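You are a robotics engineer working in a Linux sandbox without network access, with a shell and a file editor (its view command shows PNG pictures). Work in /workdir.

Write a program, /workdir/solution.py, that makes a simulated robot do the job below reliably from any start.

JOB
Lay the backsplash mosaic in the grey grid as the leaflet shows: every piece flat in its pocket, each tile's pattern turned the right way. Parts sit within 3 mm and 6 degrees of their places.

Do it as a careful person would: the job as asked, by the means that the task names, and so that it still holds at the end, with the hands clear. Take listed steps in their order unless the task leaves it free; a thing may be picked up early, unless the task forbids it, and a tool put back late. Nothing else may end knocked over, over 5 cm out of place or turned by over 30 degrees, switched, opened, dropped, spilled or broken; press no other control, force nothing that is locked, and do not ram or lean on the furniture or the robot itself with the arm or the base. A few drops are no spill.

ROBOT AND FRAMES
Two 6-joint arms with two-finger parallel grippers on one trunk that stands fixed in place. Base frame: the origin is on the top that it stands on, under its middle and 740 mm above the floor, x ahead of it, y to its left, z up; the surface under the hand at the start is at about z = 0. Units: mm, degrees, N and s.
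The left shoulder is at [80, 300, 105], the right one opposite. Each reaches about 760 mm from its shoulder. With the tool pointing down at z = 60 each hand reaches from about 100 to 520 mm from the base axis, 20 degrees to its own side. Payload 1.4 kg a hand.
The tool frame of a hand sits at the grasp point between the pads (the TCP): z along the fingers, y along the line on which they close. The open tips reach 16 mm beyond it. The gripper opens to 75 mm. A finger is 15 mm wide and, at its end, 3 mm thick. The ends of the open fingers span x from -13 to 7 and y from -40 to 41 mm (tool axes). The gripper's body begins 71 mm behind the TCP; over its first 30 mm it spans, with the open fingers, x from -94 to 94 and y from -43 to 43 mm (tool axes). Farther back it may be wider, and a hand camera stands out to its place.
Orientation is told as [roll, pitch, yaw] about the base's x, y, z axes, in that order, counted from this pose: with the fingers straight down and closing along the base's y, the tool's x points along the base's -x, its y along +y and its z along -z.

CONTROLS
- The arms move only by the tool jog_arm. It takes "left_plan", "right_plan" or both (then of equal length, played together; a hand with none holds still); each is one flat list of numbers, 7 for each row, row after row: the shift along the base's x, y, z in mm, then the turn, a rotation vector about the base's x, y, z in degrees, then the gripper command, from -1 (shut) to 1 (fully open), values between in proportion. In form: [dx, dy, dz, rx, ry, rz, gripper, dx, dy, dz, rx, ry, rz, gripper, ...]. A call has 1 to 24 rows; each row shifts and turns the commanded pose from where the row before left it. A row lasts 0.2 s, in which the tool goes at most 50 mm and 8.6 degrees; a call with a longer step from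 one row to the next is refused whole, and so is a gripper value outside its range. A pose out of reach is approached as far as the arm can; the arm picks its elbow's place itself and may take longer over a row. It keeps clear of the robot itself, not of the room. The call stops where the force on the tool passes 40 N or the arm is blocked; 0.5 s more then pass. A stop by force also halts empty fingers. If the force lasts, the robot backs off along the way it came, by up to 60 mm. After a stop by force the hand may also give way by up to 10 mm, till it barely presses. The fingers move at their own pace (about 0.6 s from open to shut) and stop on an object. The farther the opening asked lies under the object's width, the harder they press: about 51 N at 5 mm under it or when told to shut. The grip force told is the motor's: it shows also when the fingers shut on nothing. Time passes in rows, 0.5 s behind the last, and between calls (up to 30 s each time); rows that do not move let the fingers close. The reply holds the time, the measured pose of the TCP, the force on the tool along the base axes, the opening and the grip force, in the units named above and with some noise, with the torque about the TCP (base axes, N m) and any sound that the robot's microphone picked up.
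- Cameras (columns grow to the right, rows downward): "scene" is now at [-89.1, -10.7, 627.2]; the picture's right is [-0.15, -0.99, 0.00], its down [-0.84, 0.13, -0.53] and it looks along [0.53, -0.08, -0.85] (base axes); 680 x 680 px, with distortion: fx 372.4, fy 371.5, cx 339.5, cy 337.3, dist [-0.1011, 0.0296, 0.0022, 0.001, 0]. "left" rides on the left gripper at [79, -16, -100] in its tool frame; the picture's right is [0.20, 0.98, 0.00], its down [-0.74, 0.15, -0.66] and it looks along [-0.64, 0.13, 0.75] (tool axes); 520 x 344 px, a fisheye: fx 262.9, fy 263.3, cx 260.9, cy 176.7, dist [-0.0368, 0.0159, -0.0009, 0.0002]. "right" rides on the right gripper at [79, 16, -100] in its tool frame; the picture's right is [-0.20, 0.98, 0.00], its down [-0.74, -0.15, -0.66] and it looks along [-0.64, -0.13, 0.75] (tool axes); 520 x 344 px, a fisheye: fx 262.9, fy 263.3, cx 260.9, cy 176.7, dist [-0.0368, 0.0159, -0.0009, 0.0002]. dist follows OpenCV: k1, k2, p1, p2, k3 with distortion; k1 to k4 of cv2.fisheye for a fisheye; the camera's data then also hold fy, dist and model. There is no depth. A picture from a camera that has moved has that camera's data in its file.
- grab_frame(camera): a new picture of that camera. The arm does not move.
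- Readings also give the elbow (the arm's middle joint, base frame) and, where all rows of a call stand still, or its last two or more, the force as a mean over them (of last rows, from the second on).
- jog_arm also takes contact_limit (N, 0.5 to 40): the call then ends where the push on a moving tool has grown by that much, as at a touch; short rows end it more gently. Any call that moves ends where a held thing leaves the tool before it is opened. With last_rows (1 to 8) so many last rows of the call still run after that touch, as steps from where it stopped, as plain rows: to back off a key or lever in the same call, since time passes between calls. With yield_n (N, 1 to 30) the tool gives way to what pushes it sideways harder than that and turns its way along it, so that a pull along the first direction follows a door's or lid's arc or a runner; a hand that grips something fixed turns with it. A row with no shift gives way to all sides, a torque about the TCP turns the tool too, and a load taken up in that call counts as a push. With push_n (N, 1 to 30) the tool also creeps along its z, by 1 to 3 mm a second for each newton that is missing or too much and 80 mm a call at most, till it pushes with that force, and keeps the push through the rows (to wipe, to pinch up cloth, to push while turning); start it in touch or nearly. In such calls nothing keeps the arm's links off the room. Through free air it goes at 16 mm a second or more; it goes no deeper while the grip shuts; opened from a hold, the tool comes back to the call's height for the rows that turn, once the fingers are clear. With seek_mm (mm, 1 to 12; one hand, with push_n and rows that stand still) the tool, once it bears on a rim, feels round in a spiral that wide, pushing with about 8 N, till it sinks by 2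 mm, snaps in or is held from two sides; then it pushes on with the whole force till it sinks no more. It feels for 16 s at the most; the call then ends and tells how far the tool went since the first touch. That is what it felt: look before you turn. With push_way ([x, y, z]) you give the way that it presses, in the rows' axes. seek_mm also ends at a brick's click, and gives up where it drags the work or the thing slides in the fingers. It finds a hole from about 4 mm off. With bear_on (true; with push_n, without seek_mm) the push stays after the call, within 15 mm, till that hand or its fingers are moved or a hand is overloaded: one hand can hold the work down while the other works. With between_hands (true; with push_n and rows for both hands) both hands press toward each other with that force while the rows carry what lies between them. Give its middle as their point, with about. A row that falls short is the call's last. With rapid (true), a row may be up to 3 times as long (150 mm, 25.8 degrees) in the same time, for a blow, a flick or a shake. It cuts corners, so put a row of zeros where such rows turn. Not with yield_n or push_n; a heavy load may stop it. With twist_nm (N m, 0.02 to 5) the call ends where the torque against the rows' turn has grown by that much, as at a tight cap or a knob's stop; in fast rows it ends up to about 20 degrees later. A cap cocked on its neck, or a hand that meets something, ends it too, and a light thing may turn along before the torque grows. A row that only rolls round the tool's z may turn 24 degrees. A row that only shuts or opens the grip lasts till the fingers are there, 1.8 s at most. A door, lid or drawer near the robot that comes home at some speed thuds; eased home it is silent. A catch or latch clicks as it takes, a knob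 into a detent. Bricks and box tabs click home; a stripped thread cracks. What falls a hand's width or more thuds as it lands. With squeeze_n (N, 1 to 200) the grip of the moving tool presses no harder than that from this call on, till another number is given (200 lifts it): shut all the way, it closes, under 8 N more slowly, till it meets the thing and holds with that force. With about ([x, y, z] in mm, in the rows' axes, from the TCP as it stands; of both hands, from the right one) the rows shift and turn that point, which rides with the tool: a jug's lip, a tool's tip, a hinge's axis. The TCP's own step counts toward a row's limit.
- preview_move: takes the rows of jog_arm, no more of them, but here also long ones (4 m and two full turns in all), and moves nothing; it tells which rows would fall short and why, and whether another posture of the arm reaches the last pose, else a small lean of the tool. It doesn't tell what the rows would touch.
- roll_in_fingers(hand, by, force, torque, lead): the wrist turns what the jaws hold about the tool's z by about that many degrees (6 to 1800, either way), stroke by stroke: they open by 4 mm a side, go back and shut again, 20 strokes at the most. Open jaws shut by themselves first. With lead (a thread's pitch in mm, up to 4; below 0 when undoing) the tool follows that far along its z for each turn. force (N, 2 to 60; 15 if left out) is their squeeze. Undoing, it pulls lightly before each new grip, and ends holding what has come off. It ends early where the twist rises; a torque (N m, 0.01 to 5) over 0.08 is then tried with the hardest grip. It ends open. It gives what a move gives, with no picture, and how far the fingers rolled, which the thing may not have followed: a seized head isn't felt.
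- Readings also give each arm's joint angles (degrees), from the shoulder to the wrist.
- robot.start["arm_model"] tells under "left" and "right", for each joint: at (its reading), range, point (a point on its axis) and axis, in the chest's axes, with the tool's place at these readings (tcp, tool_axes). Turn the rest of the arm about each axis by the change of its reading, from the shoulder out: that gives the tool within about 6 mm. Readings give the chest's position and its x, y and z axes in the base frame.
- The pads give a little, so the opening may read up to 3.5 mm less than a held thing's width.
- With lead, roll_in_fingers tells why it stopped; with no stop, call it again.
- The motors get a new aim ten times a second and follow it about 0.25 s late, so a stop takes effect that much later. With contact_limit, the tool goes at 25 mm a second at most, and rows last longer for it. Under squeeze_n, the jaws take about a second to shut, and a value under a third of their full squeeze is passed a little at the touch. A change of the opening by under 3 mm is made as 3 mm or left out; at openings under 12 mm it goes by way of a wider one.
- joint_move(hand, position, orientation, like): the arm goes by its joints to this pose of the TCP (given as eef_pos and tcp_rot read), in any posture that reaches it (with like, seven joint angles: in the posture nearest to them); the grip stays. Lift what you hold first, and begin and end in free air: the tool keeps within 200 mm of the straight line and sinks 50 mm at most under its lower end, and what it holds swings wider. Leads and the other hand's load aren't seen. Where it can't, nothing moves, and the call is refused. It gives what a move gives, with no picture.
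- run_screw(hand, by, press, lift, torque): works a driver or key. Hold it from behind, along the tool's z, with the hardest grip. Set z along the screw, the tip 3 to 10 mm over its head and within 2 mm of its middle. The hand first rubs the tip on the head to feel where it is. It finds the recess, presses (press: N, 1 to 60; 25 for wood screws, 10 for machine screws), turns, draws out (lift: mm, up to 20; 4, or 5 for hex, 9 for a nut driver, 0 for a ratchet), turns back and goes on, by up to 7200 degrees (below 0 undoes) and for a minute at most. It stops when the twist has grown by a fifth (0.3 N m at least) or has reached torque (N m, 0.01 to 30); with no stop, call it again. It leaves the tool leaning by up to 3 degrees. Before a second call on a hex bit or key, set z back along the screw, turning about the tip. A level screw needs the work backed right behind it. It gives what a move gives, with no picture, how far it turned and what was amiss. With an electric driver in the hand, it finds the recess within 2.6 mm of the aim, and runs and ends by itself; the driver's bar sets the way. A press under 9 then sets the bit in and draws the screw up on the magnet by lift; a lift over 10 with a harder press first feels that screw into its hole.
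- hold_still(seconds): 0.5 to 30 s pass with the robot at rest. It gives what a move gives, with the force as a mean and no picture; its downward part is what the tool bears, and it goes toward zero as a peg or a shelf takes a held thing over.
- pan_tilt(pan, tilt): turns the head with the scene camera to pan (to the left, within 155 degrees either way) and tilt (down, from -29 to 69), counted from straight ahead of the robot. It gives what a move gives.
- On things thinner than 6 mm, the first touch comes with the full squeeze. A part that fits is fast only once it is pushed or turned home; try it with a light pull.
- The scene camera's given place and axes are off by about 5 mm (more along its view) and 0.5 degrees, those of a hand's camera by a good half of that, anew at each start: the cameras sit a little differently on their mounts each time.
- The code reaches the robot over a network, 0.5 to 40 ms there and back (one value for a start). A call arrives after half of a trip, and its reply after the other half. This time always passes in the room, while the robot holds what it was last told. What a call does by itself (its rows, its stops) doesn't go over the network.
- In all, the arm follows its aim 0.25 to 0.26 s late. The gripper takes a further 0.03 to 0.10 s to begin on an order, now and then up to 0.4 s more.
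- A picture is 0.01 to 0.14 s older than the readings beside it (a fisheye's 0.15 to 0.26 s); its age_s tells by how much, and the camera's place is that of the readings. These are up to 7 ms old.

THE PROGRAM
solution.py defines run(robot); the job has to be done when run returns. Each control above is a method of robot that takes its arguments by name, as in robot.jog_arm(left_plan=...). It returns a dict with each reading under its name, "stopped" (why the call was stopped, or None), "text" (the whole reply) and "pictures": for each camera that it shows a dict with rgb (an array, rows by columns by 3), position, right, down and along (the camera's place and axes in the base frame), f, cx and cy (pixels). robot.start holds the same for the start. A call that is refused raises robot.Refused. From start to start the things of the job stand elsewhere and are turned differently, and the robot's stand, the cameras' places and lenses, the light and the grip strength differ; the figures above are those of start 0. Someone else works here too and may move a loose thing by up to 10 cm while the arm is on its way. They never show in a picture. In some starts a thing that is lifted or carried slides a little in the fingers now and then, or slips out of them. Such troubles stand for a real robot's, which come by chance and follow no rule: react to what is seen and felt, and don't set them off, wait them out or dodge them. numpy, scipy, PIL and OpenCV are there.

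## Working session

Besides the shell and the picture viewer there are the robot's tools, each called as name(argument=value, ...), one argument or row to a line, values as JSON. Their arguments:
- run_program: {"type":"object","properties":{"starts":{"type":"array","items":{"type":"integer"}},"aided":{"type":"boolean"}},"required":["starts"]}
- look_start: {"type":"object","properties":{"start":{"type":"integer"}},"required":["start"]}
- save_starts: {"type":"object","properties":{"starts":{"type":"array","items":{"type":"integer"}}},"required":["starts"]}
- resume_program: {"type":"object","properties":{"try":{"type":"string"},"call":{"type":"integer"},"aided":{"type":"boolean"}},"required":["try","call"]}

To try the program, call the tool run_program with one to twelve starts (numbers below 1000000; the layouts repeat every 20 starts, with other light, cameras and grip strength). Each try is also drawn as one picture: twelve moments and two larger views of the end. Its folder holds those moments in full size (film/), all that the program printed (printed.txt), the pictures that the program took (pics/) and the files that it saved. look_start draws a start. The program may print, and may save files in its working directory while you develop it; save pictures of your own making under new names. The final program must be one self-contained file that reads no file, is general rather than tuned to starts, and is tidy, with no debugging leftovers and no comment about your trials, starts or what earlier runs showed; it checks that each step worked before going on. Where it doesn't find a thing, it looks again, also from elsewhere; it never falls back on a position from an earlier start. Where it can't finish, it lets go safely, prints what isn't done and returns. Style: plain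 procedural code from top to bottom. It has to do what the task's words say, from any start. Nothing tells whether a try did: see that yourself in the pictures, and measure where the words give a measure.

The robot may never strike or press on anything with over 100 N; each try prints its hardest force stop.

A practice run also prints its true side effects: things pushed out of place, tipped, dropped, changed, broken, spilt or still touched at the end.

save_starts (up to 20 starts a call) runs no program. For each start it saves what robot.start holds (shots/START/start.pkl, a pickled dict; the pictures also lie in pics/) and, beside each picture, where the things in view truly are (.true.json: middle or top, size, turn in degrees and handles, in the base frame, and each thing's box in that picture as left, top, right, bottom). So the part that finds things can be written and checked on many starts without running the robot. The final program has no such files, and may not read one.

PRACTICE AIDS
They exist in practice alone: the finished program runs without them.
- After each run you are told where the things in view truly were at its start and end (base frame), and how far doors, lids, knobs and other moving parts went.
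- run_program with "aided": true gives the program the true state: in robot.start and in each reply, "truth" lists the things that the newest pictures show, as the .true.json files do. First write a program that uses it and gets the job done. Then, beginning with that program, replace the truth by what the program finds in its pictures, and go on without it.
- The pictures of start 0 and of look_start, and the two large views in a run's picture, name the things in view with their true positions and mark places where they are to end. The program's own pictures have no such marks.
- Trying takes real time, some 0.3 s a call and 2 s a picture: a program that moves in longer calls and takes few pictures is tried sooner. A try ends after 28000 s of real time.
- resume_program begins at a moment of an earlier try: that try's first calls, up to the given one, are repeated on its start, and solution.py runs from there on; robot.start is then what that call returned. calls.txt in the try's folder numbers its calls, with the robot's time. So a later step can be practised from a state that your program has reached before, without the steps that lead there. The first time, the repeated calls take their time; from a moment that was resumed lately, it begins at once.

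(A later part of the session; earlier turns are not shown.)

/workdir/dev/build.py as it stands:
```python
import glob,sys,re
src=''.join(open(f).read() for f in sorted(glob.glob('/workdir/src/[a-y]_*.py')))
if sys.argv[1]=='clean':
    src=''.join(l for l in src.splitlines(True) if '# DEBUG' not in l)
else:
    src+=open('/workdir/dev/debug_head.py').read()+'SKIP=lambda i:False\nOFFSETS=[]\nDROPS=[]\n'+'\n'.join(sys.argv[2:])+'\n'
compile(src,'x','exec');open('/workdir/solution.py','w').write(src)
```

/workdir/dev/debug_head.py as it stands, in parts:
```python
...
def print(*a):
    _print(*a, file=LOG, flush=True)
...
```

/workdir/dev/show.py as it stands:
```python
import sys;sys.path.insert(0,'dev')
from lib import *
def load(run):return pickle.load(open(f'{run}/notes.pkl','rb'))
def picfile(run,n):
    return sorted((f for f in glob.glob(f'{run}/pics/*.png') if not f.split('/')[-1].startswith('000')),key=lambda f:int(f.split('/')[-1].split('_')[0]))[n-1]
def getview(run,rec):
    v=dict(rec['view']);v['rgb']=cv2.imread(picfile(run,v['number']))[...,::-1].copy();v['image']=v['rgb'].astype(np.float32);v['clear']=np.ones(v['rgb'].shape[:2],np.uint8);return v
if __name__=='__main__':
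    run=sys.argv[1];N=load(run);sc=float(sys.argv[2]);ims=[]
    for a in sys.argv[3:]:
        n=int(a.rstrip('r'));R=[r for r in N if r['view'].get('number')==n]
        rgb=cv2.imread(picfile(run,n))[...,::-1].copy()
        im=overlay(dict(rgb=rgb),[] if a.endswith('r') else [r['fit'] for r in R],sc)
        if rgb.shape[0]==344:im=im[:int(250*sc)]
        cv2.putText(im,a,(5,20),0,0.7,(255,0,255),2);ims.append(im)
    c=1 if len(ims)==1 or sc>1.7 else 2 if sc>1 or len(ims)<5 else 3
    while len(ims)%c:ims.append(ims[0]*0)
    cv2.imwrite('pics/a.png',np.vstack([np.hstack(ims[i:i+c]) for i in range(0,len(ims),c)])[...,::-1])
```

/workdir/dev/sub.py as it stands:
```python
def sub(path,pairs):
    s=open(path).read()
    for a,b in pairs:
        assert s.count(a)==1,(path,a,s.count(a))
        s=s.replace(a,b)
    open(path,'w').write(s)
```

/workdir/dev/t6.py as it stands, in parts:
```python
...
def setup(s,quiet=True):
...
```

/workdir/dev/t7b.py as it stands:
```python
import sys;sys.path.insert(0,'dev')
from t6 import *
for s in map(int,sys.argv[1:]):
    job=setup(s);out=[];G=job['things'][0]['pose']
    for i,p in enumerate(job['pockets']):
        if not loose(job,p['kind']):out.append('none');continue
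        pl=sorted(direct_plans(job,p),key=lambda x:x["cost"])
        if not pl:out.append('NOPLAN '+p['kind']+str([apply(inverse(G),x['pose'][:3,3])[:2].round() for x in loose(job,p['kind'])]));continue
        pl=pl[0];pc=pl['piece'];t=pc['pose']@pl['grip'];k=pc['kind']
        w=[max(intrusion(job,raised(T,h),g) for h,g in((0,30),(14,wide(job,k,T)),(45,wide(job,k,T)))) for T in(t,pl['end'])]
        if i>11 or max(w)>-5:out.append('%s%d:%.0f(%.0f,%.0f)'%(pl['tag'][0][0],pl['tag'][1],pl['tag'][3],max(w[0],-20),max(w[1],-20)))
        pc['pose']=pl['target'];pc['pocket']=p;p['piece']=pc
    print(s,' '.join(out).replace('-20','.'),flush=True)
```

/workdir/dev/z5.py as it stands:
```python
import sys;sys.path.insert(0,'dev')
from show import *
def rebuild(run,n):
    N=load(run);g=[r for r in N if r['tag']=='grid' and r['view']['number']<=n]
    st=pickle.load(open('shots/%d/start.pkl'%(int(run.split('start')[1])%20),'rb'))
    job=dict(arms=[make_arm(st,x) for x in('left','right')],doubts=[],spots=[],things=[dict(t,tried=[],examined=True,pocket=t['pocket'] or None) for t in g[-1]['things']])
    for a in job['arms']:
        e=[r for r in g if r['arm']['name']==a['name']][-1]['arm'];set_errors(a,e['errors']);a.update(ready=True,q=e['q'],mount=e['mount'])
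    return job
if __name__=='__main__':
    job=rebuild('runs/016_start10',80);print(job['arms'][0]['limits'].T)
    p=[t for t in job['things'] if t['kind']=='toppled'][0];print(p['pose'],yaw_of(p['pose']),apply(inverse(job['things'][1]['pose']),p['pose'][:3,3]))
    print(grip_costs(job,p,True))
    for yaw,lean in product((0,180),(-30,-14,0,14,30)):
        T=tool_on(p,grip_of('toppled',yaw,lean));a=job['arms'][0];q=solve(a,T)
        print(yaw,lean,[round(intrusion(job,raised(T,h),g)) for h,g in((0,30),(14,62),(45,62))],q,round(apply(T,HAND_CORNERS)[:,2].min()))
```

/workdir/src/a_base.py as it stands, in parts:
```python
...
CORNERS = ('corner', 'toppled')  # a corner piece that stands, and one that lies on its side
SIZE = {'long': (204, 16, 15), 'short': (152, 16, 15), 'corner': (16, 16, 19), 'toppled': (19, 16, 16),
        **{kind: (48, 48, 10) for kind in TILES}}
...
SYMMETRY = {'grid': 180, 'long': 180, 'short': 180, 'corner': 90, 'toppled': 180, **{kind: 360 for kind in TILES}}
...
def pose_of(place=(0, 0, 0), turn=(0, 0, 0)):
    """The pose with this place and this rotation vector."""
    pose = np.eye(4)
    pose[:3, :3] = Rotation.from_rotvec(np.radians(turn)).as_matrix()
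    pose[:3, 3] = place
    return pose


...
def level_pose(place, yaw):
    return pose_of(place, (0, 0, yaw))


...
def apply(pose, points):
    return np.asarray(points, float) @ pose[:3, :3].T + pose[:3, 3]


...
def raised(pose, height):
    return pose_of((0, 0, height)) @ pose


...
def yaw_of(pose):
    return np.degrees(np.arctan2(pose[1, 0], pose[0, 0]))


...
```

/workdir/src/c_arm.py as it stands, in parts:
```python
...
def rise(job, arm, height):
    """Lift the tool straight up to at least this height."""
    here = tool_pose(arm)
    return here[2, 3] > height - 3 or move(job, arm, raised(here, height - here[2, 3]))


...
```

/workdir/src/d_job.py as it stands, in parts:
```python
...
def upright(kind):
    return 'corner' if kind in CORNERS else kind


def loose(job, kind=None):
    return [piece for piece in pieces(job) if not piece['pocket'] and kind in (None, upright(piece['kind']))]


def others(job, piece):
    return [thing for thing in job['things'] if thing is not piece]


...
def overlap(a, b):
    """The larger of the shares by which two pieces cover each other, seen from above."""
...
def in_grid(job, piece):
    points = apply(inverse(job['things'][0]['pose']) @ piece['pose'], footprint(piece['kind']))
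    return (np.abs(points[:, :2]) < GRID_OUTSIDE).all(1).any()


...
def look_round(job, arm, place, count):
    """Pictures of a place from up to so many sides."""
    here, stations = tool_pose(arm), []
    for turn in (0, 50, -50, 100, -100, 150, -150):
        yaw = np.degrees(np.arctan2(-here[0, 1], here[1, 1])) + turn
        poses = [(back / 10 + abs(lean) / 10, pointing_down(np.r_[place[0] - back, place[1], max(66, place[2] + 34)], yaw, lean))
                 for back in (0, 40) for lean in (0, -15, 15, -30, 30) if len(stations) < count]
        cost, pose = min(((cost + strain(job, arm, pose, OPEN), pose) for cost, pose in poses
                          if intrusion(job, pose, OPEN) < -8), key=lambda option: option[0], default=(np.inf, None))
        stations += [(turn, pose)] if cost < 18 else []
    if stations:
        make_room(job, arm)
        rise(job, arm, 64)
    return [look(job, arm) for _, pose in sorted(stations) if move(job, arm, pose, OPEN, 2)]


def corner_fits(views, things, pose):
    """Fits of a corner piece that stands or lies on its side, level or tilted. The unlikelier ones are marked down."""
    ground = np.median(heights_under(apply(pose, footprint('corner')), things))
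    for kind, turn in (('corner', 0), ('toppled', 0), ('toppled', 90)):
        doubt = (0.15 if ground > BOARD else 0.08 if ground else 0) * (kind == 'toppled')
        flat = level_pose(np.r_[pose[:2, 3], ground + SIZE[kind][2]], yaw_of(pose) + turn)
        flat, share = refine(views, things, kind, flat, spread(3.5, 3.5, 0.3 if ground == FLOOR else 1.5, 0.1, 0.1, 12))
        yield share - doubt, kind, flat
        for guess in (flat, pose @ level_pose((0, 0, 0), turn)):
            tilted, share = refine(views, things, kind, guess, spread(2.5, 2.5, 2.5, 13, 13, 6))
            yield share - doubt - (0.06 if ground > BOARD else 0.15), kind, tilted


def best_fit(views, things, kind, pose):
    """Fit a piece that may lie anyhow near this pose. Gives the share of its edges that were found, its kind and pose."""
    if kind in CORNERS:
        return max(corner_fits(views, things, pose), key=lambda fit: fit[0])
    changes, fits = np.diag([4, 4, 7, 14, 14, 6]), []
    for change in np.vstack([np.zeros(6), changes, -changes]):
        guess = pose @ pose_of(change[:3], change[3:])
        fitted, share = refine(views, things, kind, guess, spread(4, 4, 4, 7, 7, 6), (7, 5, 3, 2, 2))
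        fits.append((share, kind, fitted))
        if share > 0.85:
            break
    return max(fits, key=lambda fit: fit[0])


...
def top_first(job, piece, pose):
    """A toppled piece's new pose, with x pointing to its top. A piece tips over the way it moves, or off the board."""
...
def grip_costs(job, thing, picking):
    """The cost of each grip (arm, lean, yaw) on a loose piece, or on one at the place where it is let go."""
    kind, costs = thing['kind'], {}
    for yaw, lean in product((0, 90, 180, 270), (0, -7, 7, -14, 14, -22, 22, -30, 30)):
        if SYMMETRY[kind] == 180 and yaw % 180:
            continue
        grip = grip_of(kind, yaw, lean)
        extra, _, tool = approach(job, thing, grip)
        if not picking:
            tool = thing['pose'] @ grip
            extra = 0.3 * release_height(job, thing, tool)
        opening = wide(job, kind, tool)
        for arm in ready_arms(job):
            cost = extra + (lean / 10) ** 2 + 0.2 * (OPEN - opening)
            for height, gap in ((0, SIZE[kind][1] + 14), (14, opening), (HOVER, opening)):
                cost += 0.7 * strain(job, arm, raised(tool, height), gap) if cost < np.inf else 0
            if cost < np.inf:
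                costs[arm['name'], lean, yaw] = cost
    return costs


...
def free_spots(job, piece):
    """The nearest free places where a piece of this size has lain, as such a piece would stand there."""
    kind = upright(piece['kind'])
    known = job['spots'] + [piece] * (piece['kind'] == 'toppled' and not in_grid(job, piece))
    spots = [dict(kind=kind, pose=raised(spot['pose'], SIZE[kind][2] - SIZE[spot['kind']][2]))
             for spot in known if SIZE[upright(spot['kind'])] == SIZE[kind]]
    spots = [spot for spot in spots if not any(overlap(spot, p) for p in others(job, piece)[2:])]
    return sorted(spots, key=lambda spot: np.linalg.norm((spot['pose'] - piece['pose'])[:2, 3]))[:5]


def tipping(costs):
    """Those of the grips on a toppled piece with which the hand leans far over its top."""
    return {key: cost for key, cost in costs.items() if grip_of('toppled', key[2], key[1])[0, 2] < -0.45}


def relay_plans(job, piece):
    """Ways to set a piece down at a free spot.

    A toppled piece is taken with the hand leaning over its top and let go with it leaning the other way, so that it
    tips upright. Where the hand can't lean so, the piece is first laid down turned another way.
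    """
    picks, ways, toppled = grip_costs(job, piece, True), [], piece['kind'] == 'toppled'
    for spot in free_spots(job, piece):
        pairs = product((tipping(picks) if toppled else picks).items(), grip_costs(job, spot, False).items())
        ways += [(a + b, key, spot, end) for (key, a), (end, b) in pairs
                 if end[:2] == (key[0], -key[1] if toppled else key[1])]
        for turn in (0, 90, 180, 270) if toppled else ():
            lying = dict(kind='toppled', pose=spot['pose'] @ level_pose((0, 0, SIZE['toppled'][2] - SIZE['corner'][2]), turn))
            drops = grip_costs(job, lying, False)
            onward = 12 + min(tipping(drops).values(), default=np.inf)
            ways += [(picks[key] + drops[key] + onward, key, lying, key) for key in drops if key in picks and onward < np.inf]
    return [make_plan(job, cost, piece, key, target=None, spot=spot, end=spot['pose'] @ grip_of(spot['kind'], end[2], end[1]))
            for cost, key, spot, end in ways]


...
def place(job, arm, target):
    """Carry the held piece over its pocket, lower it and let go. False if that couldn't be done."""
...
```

```bash
cd /workdir && export OMP_NUM_THREADS=1 && head -12 dev/lib.py; (python3 dev/t7b.py 0 1 2 3 4 5 6 7 8 9 > /tmp/a.txt 2>&1 &  python3 dev/t7b.py 10 11 12 13 14 15 16 17 18 19 > /tmp/b.txt 2>&1; wait); cat /tmp/a.txt /tmp/b.txt
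```

```text
import glob,pickle,time,sys
def note(*a,**k):pass
note_corner=lambda *a:a[-1]
note_jog=note_settle=begin_notes=note;OFFSETS=[];DROPS=[];SKIP=lambda i:False
_src=''.join(open(f).read() for f in sorted(glob.glob('/workdir/src/[a-y]_*.py')))
exec(compile(_src,'/tmp/all.py','exec'));open('/tmp/all.py','w').write(_src)
np.set_printoptions(precision=2,suppress=True,linewidth=170)
def overlay(view,fits,sc=2):
    im=cv2.resize(view['rgb'],None,fx=sc,fy=sc,interpolation=cv2.INTER_CUBIC)
    for f in fits:
        if not f:continue
        e=f['edges']
0 l0:2(.,.) none l-7:6(.,.) none l0:34(-19,.) r0:26(-15,.) l0:19(.,.) r7:12(-6,.)
1 none none l0:3(.,.) none l-22:22(.,.) none r0:37(-18,.) r0:28(.,.) l0:19(.,.) r14:12(.,.)
2 l0:3(.,.) none l-22:18(.,.) none l-30:88(0,.) r-22:52(.,.) l-22:34(-7,.) r-14:17(-5,.)
3 l0:3(.,.) none l-14:20(.,.) none l-7:46(-17,.) r-7:36(-8,.) l0:28(-19,.) r7:21(-1,.)
4 l0:3(.,.) none l-30:31(.,.) none r-7:36(-10,.) r0:26(.,.) l-7:19(-8,.) r7:10(-10,.)
5 l0:3(.,.) none l-22:20(.,.) none l-14:39(-15,.) r-7:24(-8,.) l-7:16(.,.) r0:8(.,.)
6 l0:3(.,.) none l-14:15(.,.) none l-7:32(-17,.) r-7:22(-14,.) l0:15(.,.) r7:8(-13,.)
7 l0:3(.,.) none l-14:20(.,.) none l-7:35(.,.) r0:25(.,.) l7:19(-7,.) r7:8(-13,.)
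8 l0:3(.,.) none l-22:18(.,.) none l-14:34(-15,.) r0:21(.,.) l0:14(.,.) r0:7(.,.)
9 l0:2(.,.) none l-7:6(.,.) none l-14:35(-10,.) r0:21(-9,.) l0:14(.,.) r0:7(-19,.)
10 l0:3(.,.) none l-22:20(.,.) none l-22:332(.,.) r0:314(.,.) r0:307(.,.) NOPLAN corner[array([194., 212.])]
11 none none l0:3(.,.) none l-22:24(.,.) none r-14:35(-12,.) r0:22(-14,.) l0:15(.,.) r7:9(-19,.)
12 l0:3(.,.) none l-22:18(.,.) none l-14:37(-11,.) r-7:23(-16,.) l-7:16(.,.) r0:7(.,.)
13 l0:2(.,.) none l-7:9(.,.) none l0:30(-11,.) r-7:21(-12,.) l0:13(.,.) r0:7(-18,.)
14 l0:3(.,.) none l-14:28(.,.) none l-7:32(-12,.) r0:22(-15,.) l0:16(.,.) r7:9(-16,.)
15 l0:3(.,.) none l-30:29(.,.) none l-22:44(-11,.) r0:25(.,.) l0:18(.,.) r7:9(-12,.)
16 l0:3(.,.) none l-30:29(.,.) none l-14:42(.,.) r-14:28(-7,.) l-7:16(.,.) r0:8(.,.)
17 l0:3(.,.) none l-22:18(.,.) none l-14:51(.,.) r-22:38(.,.) l0:21(-6,.) r0:8(-9,.)
18 l0:3(.,.) none l-30:29(.,.) none l-14:42(.,.) r-14:29(-11,.) l0:18(-14,.) r-7:8(-17,.)
19 l0:3(.,.) none l-22:23(.,.) none r-14:36(.,.) r0:22(-15,.) l0:16(.,.) r7:9(-10,.)
```

```bash
cd /workdir && export OMP_NUM_THREADS=1 && grep -n "NO PLAN\|relay\|examine toppled" runs/01[67]_start{0,3,10}/log.txt | cut -c1-200 | head -30; cat > dev/z7.py <<'EOF'
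import sys;sys.path.insert(0,'dev')
from z5 import *
def cubes(run):
    N=load(run);return [r for r in N if r['tag']=='grid']
for run,n in (('runs/017_start0',None),('runs/017_start3',71),('runs/016_start10',80)):
    G=cubes(run)
    if n is None:n=max(r['view']['number'] for r in G if sum(t['kind']=='toppled' for t in r['things']))
    job=rebuild(run,n)
    first=[r for r in G if sum(t['kind']=='toppled' for t in r['things'])][0]
    job['spots']=[dict(kind='corner',pose=level_pose(t['pose'][:3,3],yaw_of(t['pose']))) for t in first['things'] if t['kind']=='corner' and not t['pocket']]
    p=[t for t in job['things'] if t['kind']=='toppled'][0]
    p['pose']=top_first(job,dict(p,examined=False),p['pose'])
    print(run,n,p['pose'][:3,3],yaw_of(p['pose']),'leaflet foot',apply(job['things'][1]['pose'],(-150,0,0)),[s['pose'][:3,3] for s in job['spots']])
    job['things'][1]['pose']=pose_of((-3,0,4.7))@job['things'][1]['pose']
    print(grip_costs(job,p,True));t=time.time()
    P=sorted(relay_plans(job,p),key=lambda x:x['cost']);print(time.time()-t,len(P))
    for x in P[:4]:print('  ',x['tag'],x['spot']['kind'],x['spot']['pose'][:3,3],round(yaw_of(x['spot']['pose'])))
EOF
python3 dev/z7.py
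```

```text
runs/016_start0/log.txt:57:   examine toppled 0.96 [ 39.49 -82.58  -3.44  -0.     0.09   2.08] [ 513.4  -430.51   15.56] 0.1 [22, 23, 24, 25, 26] [True, True, False, False, True]
runs/016_start0/log.txt:69:   examine toppled 1.35 [-0.72 -0.35 -0.43  0.   -0.07 -0.47] [ 512.68 -430.86   15.12] 0.0 [27, 28, 29, 30, 31] [False, False, False, False, False]
runs/016_start0/log.txt:142:corner piece at (-88, -114) ('right', -30, 0, 23.6) relay [ 513. -431.] t 571.6 # 72
runs/017_start0/log.txt:58:   examine toppled 1.42 [ 3.17 -2.11 -1.8   0.03 -0.02  6.89] [ 477.07 -350.05   17.2 ] 0.0 [22, 23, 24, 25, 26] [True, False, False, False, True]
runs/017_start0/log.txt:141:corner piece at (-88, -114) ('right', -30, 0, 28.2) relay [ 477. -350.] t 527.2 # 64
runs/016_start3/log.txt:67:   examine toppled 1.38 [ 3.4  -2.18 -2.63 -0.07  0.05 89.4 ] [ 468.52 -380.24   16.37] 0.1 [27, 28, 29, 30, 31] [False, True, False, True, False]
runs/016_start3/log.txt:143:corner piece at (-88, -114) ('right', -30, 0, 29.5) relay [ 469. -380.] t 525.0 # 65
runs/017_start3/log.txt:69:   examine toppled 1.27 [ 3.24 -2.36 -2.6  -0.05  0.02 88.91] [ 468.34 -380.43   16.4 ] 0.0 [29, 30, 31, 32, 33] [False, True, False, False, False]
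runs/017_start3/log.txt:144:NO PLAN corner piece at (-88, -114)
runs/017_start3/log.txt:154:   examine toppled 1.25 [ 0.38  0.68 -0.01  0.06  0.04 -0.78] [ 468.73 -379.75   16.39] 0.0 [67, 68, 69, 70, 71] [False, True, False, False, False]
runs/017_start3/log.txt:157:NO PLAN corner piece at (-88, -114)
runs/017_start3/log.txt:166:   examine toppled 1.38 [-0.09  0.04 -0.08 -0.01  0.02  0.88] [ 468.63 -379.7    16.31] 0.0 [72, 73, 74, 75, 76] [True, False, False, False, True]
runs/017_start3/log.txt:169:NO PLAN corner piece at (-88, -114)
runs/017_start3/log.txt:178:   examine toppled 1.33 [ 0.1   0.04 -0.2  -0.03 -0.03 -0.22] [ 468.73 -379.66   16.11] 0.0 [77, 78, 79, 80, 81] [False, False, False, True, True]
runs/017_start3/log.txt:181:NO PLAN corner piece at (-88, -114)
runs/017_start3/log.txt:190:   examine toppled 1.39 [ 0.13 -0.11 -0.09  0.02 -0.01 -0.08] [ 468.86 -379.77   16.02] 0.0 [82, 83, 84, 85, 86] [True, True, False, False, False]
runs/017_start3/log.txt:193:NO PLAN corner piece at (-88, -114)
runs/017_start3/log.txt:202:   examine toppled 1.34 [-0.23 -0.05  0.21  0.02 -0.02  0.44] [ 468.63 -379.82   16.23] 0.0 [87, 88, 89, 90, 91] [True, False, False, False, True]
runs/017_start3/log.txt:217:NO PLAN corner piece at (-88, -114)
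runs/017_start3/log.txt:226:   examine toppled 1.34 [ 0.24  0.09 -0.11 -0.02  0.03 -1.08] [ 468.87 -379.73   16.12] 0.0 [98, 99, 100, 101, 102] [False, False, False, True, True]
runs/017_start3/log.txt:229:NO PLAN corner piece at (-88, -114)
runs/017_start3/log.txt:238:   examine toppled 1.3 [ 0.03  0.03 -0.21 -0.04 -0.01  1.92] [ 468.89 -379.7    15.91] 0.0 [103, 104, 105, 106, 107] [True, True, False, False, False]
runs/017_start3/log.txt:241:NO PLAN corner piece at (-88, -114)
runs/017_start3/log.txt:250:   examine toppled 1.32 [-0.23 -0.04  0.34  0.07  0.02  0.13] [ 468.67 -379.74   16.25] 0.0 [108, 109, 110, 111, 112] [True, False, False, False, True]
runs/017_start3/log.txt:253:NO PLAN corner piece at (-88, -114)
runs/017_start3/log.txt:262:   examine toppled 1.27 [ 0.06  0.15 -0.09 -0.02  0.02 -0.89] [ 468.73 -379.59   16.17] 0.0 [113, 114, 115, 116, 117] [False, False, False, True, True]
runs/017_start3/log.txt:265:NO PLAN corner piece at (-88, -114)
runs/017_start3/log.txt:274:   examine toppled 1.48 [-0.2   0.06 -0.01 -0.05 -0.02 -0.84] [ 468.52 -379.53   16.15] 0.0 [118, 119, 120, 121, 122] [True, True, False, False, False]
runs/016_start10/log.txt:79:   examine toppled 0.84 [ 61.1   76.84 -16.66  -0.03  -0.04   8.03] [529.98  91.93  14.24] 0.1 [36, 37, 38, 39, 40] [True, True, True, True, True]
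runs/016_start10/log.txt:115:   examine toppled 1.15 [ 0.52 -2.08 -2.52  0.01 -0.01 77.96] [529.84  92.64  16.48] 0.0 [53, 54, 55, 56] [True, False, False, True]
runs/017_start0 65 [ 477.07 -350.05   17.2 ] -8.107700825465349 leaflet foot [479.12 -94.65   0.01] [array([409.93, 234.61,  30.75]), array([ 428.76, -182.34,   31.  ]), array([423.41, 131.15,  31.  ])]
{('right', -7, 0): np.float64(33.503662656794276), ('right', -14, 0): np.float64(25.237374389848853), ('right', -22, 0): np.float64(19.796722713036196), ('right', -30, 0): np.float64(15.475158360145032)}
4.192098379135132 1
   ('right', -7, 0, 82.4) toppled [ 477.07 -350.04   17.2 ] -98
runs/017_start3 71 [ 468.34 -380.43   16.4 ] 13.909181519101391 leaflet foot [ 461.25 -143.88    0.03] [array([408.3 , 104.9 ,  30.81]), array([414.78,  72.98,  32.38]), array([ 426.31, -237.48,   31.  ])]
{('right', -30, 0): np.float64(25.201424270992224)}
3.8257875442504883 2
   ('right', -30, 0, 62.1) toppled [414.78  72.98  29.38] 90
   ('right', -30, 0, 66.1) toppled [408.3  104.9   27.81] 101
runs/016_start10 80 [529.84  92.64  16.48] 2.958616278924153 leaflet foot [ 510.29 -143.7     0.02] [array([ 431.06, -460.19,   32.01]), array([ 451.26, -357.49,   30.08])]
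{}
2.5629308223724365 0
```

```bash
cd /workdir && export OMP_NUM_THREADS=1 && cat > /tmp/e2.py <<'EOF'
import sys;sys.path.insert(0,'dev')
from sub import sub
sub('src/d_job.py',[
('''    """The nearest free places where a piece of this size has lain, as such a piece would stand there."""
    kind = upright(piece['kind'])
    known = job['spots'] + [piece] * (piece['kind'] == 'toppled' and not in_grid(job, piece))
    spots = [dict(kind=kind, pose=raised(spot['pose'], SIZE[kind][2] - SIZE[spot['kind']][2]))
             for spot in known if SIZE[upright(spot['kind'])] == SIZE[kind]]
    spots = [spot for spot in spots if not any(overlap(spot, p) for p in others(job, piece)[2:])]
    return sorted(spots, key=lambda spot: np.linalg.norm((spot['pose'] - piece['pose'])[:2, 3]))[:5]
''','''    """The nearest free places where a piece of this size has lain; for a corner piece also the middle row of tiles."""
    kind, rest = upright(piece['kind']), others(job, piece)[2:]
    spots = [dict(spot, kind=kind) for spot in job['spots']
             if SIZE[spot['kind']] == SIZE[kind] and not any(overlap(spot, other) for other in rest)]
    spots.sort(key=lambda spot: np.linalg.norm((spot['pose'] - piece['pose'])[:2, 3]))
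    tiles = [pocket['pose'] for pocket in job['pockets'][4:8] if pocket['piece'] and kind == 'corner']
    return spots[:4 - len(tiles)] + [dict(kind=kind, pose=raised(tile, SIZE[kind][2])) for tile in tiles]
'''),
("[0, 2] < -0.45}","[0, 2] < -0.3}"),
("                 if end[:2] == (key[0], -key[1] if toppled else key[1])]","                 if end[0] == key[0] and (abs(end[1] - key[1]) >= 60 if toppled else end[1] == key[1])]"),
("    for yaw, lean in product((0, 90, 180, 270), (0, -7, 7, -14, 14, -22, 22, -30, 30)):\n        if SYMMETRY[kind] == 180 and yaw % 180:",
 "    for yaw, lean in product((0, 90, 180, 270), (0, -7, 7, -14, 14, -22, 22, -30, 30, -38, 38)):\n        if SYMMETRY[kind] == 180 and yaw % 180 or kind not in CORNERS and abs(lean) > 30:"),
("        rise(job, arm, 64)\n","        rise(job, arm, max(64, place[2] + 30))\n"),
("def corner_fits(views, things, pose):","def corner_fits(views, things, was, pose):"),
("* (kind == 'toppled')\n","* (kind == 'toppled' != was)\n"),
("corner_fits(views, things, pose), key","corner_fits(views, things, kind, pose), key"),
])
EOF
python3 /tmp/e2.py; cat > dev/z7.py <<'EOF'
import sys;sys.path.insert(0,'dev')
from t6 import *
for s,(x,y,yaw) in ((0,(477,-350,-8)),(3,(468.3,-380.4,14)),(10,(529.8,92.6,3))):
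    job=setup(s)
    for p in job['pockets'][:16]:
        L=loose(job,p['kind'])
        if L:pc=L[0];pc['pose']=p['pose'];pc['pocket']=p;p['piece']=pc
    job['things']=[t for t in job['things'] if t['kind']!='corner' or np.hypot(t['pose'][0,3]-x,t['pose'][1,3]-y)>25]
    p=dict(kind='toppled',pose=level_pose((x,y,16),yaw),pocket=None,tried=[],examined=True);job['things'].append(p)
    print(s,'leaflet foot',apply(job['things'][1]['pose'],(-150,0,0)))
    for step in range(2):
        print({k:round(float(v)) for k,v in grip_costs(job,p,True).items()});t=time.time()
        P=sorted(relay_plans(job,p),key=lambda x:x['cost']);print(time.time()-t,len(P))
        for x in P[:4]:print('  ',x['tag'],x['spot']['kind'],x['spot']['pose'][:3,3],round(yaw_of(x['spot']['pose'])))
        if not P or P[0]['spot']['kind']=='corner':break
        p['pose']=P[0]['spot']['pose']
EOF
python3 dev/z7.py
```

```text
0 leaflet foot [475.27 -95.14   4.71]
{('right', -7, 0): 35, ('right', -14, 0): 26, ('right', -22, 0): 21, ('right', -30, 0): 16, ('right', -38, 0): 20}
7.120058536529541 20
   ('right', -30, 0, 47.7) toppled [291.15  17.23  42.  ] 90
   ('right', -30, 0, 47.7) toppled [291.52 -34.77  42.  ] 90
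   ('right', -30, 0, 48.0) toppled [291.89 -86.77  42.  ] 90
   ('right', -22, 0, 48.6) toppled [291.15  17.23  42.  ] 90
{('right', 0, 0): 4, ('right', -7, 0): 4, ('right', -14, 0): 5, ('right', -22, 0): 8, ('right', -30, 0): 12, ('right', -38, 0): 18, ('left', 0, 180): 3, ('left', -7, 180): 4, ('left', 7, 180): 6, ('left', -14, 180): 5, ('left', -22, 180): 8, ('left', -30, 180): 12, ('left', -38, 180): 18}
7.638540267944336 90
   ('left', -30, 180, 25.8) corner [ 292.26 -138.77   45.  ] -180
   ('left', -30, 180, 25.9) corner [291.89 -86.77  45.  ] 0
   ('left', -22, 180, 26.7) corner [ 292.26 -138.77   45.  ] -180
   ('left', -22, 180, 26.8) corner [291.89 -86.77  45.  ] 0
3 leaflet foot [ 456.68 -144.6     4.68]
{('right', -30, 0): 26, ('right', -38, 0): 25}
6.822066307067871 8
   ('right', -30, 0, 58.6) toppled [283.22 -40.34  42.  ] 90
   ('right', -30, 0, 58.9) toppled [283.42 -92.34  42.  ] 90
   ('right', -30, 0, 59.5) toppled [ 283.8  -196.34   42.  ] 90
   ('right', -30, 0, 59.5) toppled [ 283.61 -144.34   42.  ] 90
{('right', 0, 0): 3, ('right', -7, 0): 4, ('right', 7, 0): 4, ('right', -14, 0): 5, ('right', -22, 0): 8, ('right', -30, 0): 12, ('right', -38, 0): 18, ('left', 0, 180): 5, ('left', -7, 180): 4, ('left', -14, 180): 5, ('left', -22, 180): 8, ('left', -30, 180): 12, ('left', -38, 180): 18}
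7.461873769760132 82
   ('left', -30, 180, 25.5) corner [283.42 -92.34  45.  ] -180
   ('left', -30, 180, 25.6) corner [ 283.61 -144.34   45.  ] 0
   ('right', 0, 0, 26.4) toppled [283.22 -40.34  42.  ] 90
   ('left', -22, 180, 26.5) corner [283.42 -92.34  45.  ] -180
10 leaflet foot [ 506.02 -143.87    4.71]
{('left', -38, 0): 37}
8.185544967651367 4
   ('left', -38, 0, 74.6) toppled [332.35 -38.97  42.  ] -90
   ('left', -38, 0, 74.7) toppled [331.91 -90.97  42.  ] -90
   ('left', -38, 0, 74.9) toppled [ 331.47 -142.97   42.  ] -90
   ('left', -38, 0, 75.5) toppled [ 331.03 -194.97   42.  ] -90
{('left', -7, 0): 5, ('left', -14, 0): 5, ('left', -22, 0): 8, ('left', -30, 0): 12, ('left', -38, 0): 18, ('right', 0, 180): 4, ('right', -7, 180): 4, ('right', -14, 180): 5, ('right', -22, 180): 8, ('right', -30, 180): 12, ('right', -38, 180): 18}
8.188342094421387 85
   ('right', -30, 180, 24.8) corner [ 331.03 -194.97   45.  ] 180
   ('right', -30, 180, 25.1) corner [ 331.47 -142.97   45.  ] 0
   ('right', -22, 180, 26.0) corner [ 331.03 -194.97   45.  ] 180
   ('right', -38, 180, 26.2) corner [ 331.03 -194.97   45.  ] 180
```

```bash
cd /workdir && sed -i 's/onward = 12 + min/onward = 25 + min/' src/d_job.py && python3 dev/build.py debug && ls shots/0 shots/0/pics && python3 -c "
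import json,glob
for f in glob.glob('shots/0/pics/*scene*.true.json'):
    d=json.load(open(f))
    d=d['things'] if isinstance(d,dict) else d
    for t in d:print({k:v for k,v in t.items() if k!='box'})
"; tail -30 runs/014_start26/printed.txt | cut -c1-300; ls runs/014_start26
```

```text
shots/0:
pics
start.pkl

shots/0/pics:
000_left.json
000_left.png
000_left.true.json
000_right.json
000_right.png
000_right.true.json
000_scene.json
000_scene.png
000_scene.true.json
{'name': 'blue tile', 'centre': [180.0, 125.0, 24.0], 'size': [48.0, 48.0, 10.0], 'yaw': -93.0, 'tilt': 0, 'foot_top_z': [19.0, 29.0]}
{'name': 'yellow tile', 'centre': [180.0, -335.0, 24.0], 'size': [48.0, 48.0, 10.0], 'yaw': -178.0, 'tilt': 0, 'foot_top_z': [19.0, 29.0]}
{'name': 'yellow tile', 'centre': [265.0, 205.0, 24.0], 'size': [48.0, 48.0, 10.0], 'yaw': -89.0, 'tilt': 0, 'foot_top_z': [19.0, 29.0]}
{'name': 'blue tile', 'centre': [180.0, -255.0, 24.0], 'size': [48.0, 48.0, 10.0], 'yaw': -92.0, 'tilt': 0, 'foot_top_z': [19.0, 29.0]}
{'name': 'green tile', 'centre': [350.0, -255.0, 24.0], 'size': [48.0, 48.0, 10.0], 'yaw': -87.0, 'tilt': 0, 'foot_top_z': [19.0, 29.0]}
{'name': 'red tile', 'centre': [265.0, -335.0, 24.0], 'size': [48.0, 48.0, 10.0], 'yaw': 93.0, 'tilt': 0, 'foot_top_z': [19.0, 29.0]}
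{'name': 'red tile', 'centre': [350.0, 205.0, 24.0], 'size': [48.0, 48.0, 10.0], 'yaw': -2.0, 'tilt': 0, 'foot_top_z': [19.0, 29.0]}
{'name': 'green tile', 'centre': [265.0, -255.0, 24.0], 'size': [48.0, 48.0, 10.0], 'yaw': 89.0, 'tilt': 0, 'foot_top_z': [19.0, 29.0]}
{'name': 'blue tile', 'centre': [180.0, 205.0, 24.0], 'size': [48.0, 48.0, 10.0], 'yaw': -177.0, 'tilt': 0, 'foot_top_z': [19.0, 29.0]}
{'name': 'yellow tile', 'centre': [265.0, 125.0, 24.0], 'size': [48.0, 48.0, 10.0], 'yaw': -1.0, 'tilt': 0, 'foot_top_z': [19.0, 29.0]}
{'name': 'yellow tile', 'centre': [350.0, -335.0, 24.0], 'size': [48.0, 48.0, 10.0], 'yaw': 179.0, 'tilt': 0, 'foot_top_z': [19.0, 29.0]}
{'name': 'blue tile', 'centre': [350.0, 125.0, 24.0], 'size': [48.0, 48.0, 10.0], 'yaw': 88.0, 'tilt': 0, 'foot_top_z': [19.0, 29.0]}
{'name': 'long border strip', 'centre': [285.0, 330.0, 27.0], 'size': [204.0, 16.0, 15.0], 'yaw': 0.0, 'tilt': 0, 'foot_top_z': [19.0, 34.0]}
{'name': 'short border strip', 'centre': [285.0, 280.0, 27.0], 'size': [152.0, 16.0, 15.0], 'yaw': 0.0, 'tilt': 0, 'foot_top_z': [19.0, 34.0]}
{'name': 'long border strip', 'centre': [285.0, -460.0, 27.0], 'size': [204.0, 16.0, 15.0], 'yaw': 0.0, 'tilt': 0, 'foot_top_z': [19.0, 34.0]}
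{'name': 'short border strip', 'centre': [285.0, -410.0, 27.0], 'size': [152.0, 16.0, 15.0], 'yaw': 0.0, 'tilt': 0, 'foot_top_z': [19.0, 34.0]}
real 2216 cpu 184 empty []
calls.txt
film
film.png
jogs.pkl
log.txt
notes.pkl
pics
printed.txt
solution.py
```

run_program(
  starts=[0,3,10,2],
  aided=true,
)

```text
start 0: the program ran to its end; ended at 1673 s after 859 calls; force stops 0; side effects: none; picture: runs/020_start0/film.png
truly, at the start (base frame, mm): blue tile middle [180.0, 125.0, 24.0], turned -93.0 degrees; yellow tile middle [180.0, -335.0, 24.0], turned -178.0 degrees; yellow tile middle [265.0, 205.0, 24.0], turned -89.0 degrees; blue tile middle [180.0, -255.0, 24.0], turned -92.0 degrees; green tile middle [350.0, -255.0, 24.0], turned -87.0 degrees; red tile middle [265.0, -335.0, 24.0], turned 93.0 degrees; red tile middle [350.0, 205.0, 24.0], turned -2.0 degrees; green tile middle [265.0, -255.0, 24.0], turned 89.0 degrees; blue tile middle [180.0, 205.0, 24.0], turned -177.0 degrees; yellow tile middle [265.0, 125.0, 24.0], turned -1.0 degrees; yellow tile middle [350.0, -335.0, 24.0], turned 179.0 degrees; blue tile middle [350.0, 125.0, 24.0], turned 88.0 degrees; long border strip middle [285.0, 330.0, 27.0], turned 0.0 degrees; short border strip middle [285.0, 280.0, 27.0], turned 0.0 degrees; long border strip middle [285.0, -460.0, 27.0], turned 0.0 degrees; short border strip middle [285.0, -410.0, 27.0], turned 0.0 degrees
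truly, at the end (base frame, mm): purple t-shirt middle [252.0, -650.0, 40.0], its own corners (two of the hem, then the upper outer ends) [[245.0, -752.0, 2.0], [218.0, -646.0, 2.0], [368.0, -736.0, 12.0], [178.0, -728.0, 1.0]], the middle of its top edge [272.0, -546.0, 4.0], 12% lying open
real 2281 cpu 166 empty []

start 3: the program ran to its end; ended at 2524 s after 1205 calls; force stops 0; side effects: none; picture: runs/020_start3/film.png
truly, at the start (base frame, mm): blue tile middle [180.0, 75.0, 24.0], turned -93.0 degrees; yellow tile middle [180.0, -385.0, 24.0], turned -178.0 degrees; yellow tile middle [265.0, 155.0, 24.0], turned -89.0 degrees; blue tile middle [180.0, -305.0, 24.0], turned -92.0 degrees; green tile middle [350.0, -305.0, 24.0], turned -87.0 degrees; red tile middle [265.0, -385.0, 24.0], turned 93.0 degrees; red tile middle [350.0, 155.0, 24.0], turned -2.0 degrees; green tile middle [265.0, -305.0, 24.0], turned 89.0 degrees; blue tile middle [180.0, 155.0, 24.0], turned -177.0 degrees; yellow tile middle [265.0, 75.0, 24.0], turned -1.0 degrees; yellow tile middle [350.0, -385.0, 24.0], turned 179.0 degrees; blue tile middle [350.0, 75.0, 24.0], turned 88.0 degrees; long border strip middle [285.0, 280.0, 27.0], turned 0.0 degrees; short border strip middle [285.0, 230.0, 27.0], turned 0.0 degrees; long border strip middle [285.0, -510.0, 27.0], turned 0.0 degrees; short border strip middle [285.0, -460.0, 27.0], turned 0.0 degrees
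truly, at the end (base frame, mm): purple t-shirt middle [243.0, -706.0, 42.0], its own corners (two of the hem, then the upper outer ends) [[245.0, -802.0, 3.0], [218.0, -697.0, 2.0], [367.0, -788.0, 12.0], [178.0, -777.0, 1.0]], the middle of its top edge [271.0, -597.0, 5.0], 12% lying open
real 2969 cpu 318 empty []

start 10: the program ran to its end; ended at 2470 s after 1146 calls; force stops 0; side effects: none; picture: runs/020_start10/film.png
truly, at the start (base frame, mm): blue tile middle [230.0, 75.0, 24.0], turned -93.0 degrees; yellow tile middle [230.0, -385.0, 24.0], turned -178.0 degrees; yellow tile middle [315.0, 155.0, 24.0], turned -89.0 degrees; blue tile middle [230.0, -305.0, 24.0], turned -92.0 degrees; green tile middle [400.0, -305.0, 24.0], turned -87.0 degrees; red tile middle [315.0, -385.0, 24.0], turned 93.0 degrees; red tile middle [400.0, 155.0, 24.0], turned -2.0 degrees; green tile middle [315.0, -305.0, 24.0], turned 89.0 degrees; blue tile middle [230.0, 155.0, 24.0], turned -177.0 degrees; yellow tile middle [315.0, 75.0, 24.0], turned -1.0 degrees; yellow tile middle [400.0, -385.0, 24.0], turned 179.0 degrees; blue tile middle [400.0, 75.0, 24.0], turned 88.0 degrees; long border strip middle [335.0, 280.0, 27.0], turned 0.0 degrees; short border strip middle [335.0, 230.0, 27.0], turned 0.0 degrees; long border strip middle [335.0, -510.0, 27.0], turned 0.0 degrees; short border strip middle [335.0, -460.0, 27.0], turned 0.0 degrees
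truly, at the end (base frame, mm): purple t-shirt middle [294.0, -705.0, 41.0], its own corners (two of the hem, then the upper outer ends) [[295.0, -802.0, 3.0], [268.0, -697.0, 2.0], [417.0, -788.0, 12.0], [228.0, -777.0, 1.0]], the middle of its top edge [321.0, -597.0, 4.0], 12% lying open
real 3055 cpu 394 empty []

start 2: the program ran to its end; ended at 1921 s after 1034 calls; force stops 0; side effects: none; picture: runs/020_start2/film.png
truly, at the start (base frame, mm): blue tile middle [230.0, 75.0, 24.0], turned -93.0 degrees; yellow tile middle [230.0, -385.0, 24.0], turned -178.0 degrees; yellow tile middle [315.0, 155.0, 24.0], turned -89.0 degrees; blue tile middle [230.0, -305.0, 24.0], turned -92.0 degrees; green tile middle [400.0, -305.0, 24.0], turned -87.0 degrees; red tile middle [315.0, -385.0, 24.0], turned 93.0 degrees; red tile middle [400.0, 155.0, 24.0], turned -2.0 degrees; green tile middle [315.0, -305.0, 24.0], turned 89.0 degrees; blue tile middle [230.0, 155.0, 24.0], turned -177.0 degrees; yellow tile middle [315.0, 75.0, 24.0], turned -1.0 degrees; yellow tile middle [400.0, -385.0, 24.0], turned 179.0 degrees; blue tile middle [400.0, 75.0, 24.0], turned 88.0 degrees; long border strip middle [335.0, 280.0, 27.0], turned 0.0 degrees; short border strip middle [335.0, 230.0, 27.0], turned 0.0 degrees; long border strip middle [335.0, -510.0, 27.0], turned 0.0 degrees; short border strip middle [335.0, -460.0, 27.0], turned 0.0 degrees
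truly, at the end (base frame, mm): purple t-shirt middle [283.0, -708.0, 41.0], its own corners (two of the hem, then the upper outer ends) [[295.0, -802.0, 3.0], [269.0, -698.0, 2.0], [419.0, -786.0, 12.0], [228.0, -777.0, 1.0]], the middle of its top edge [319.0, -598.0, 5.0], 12% lying open
real 2469 cpu 190 empty []
```

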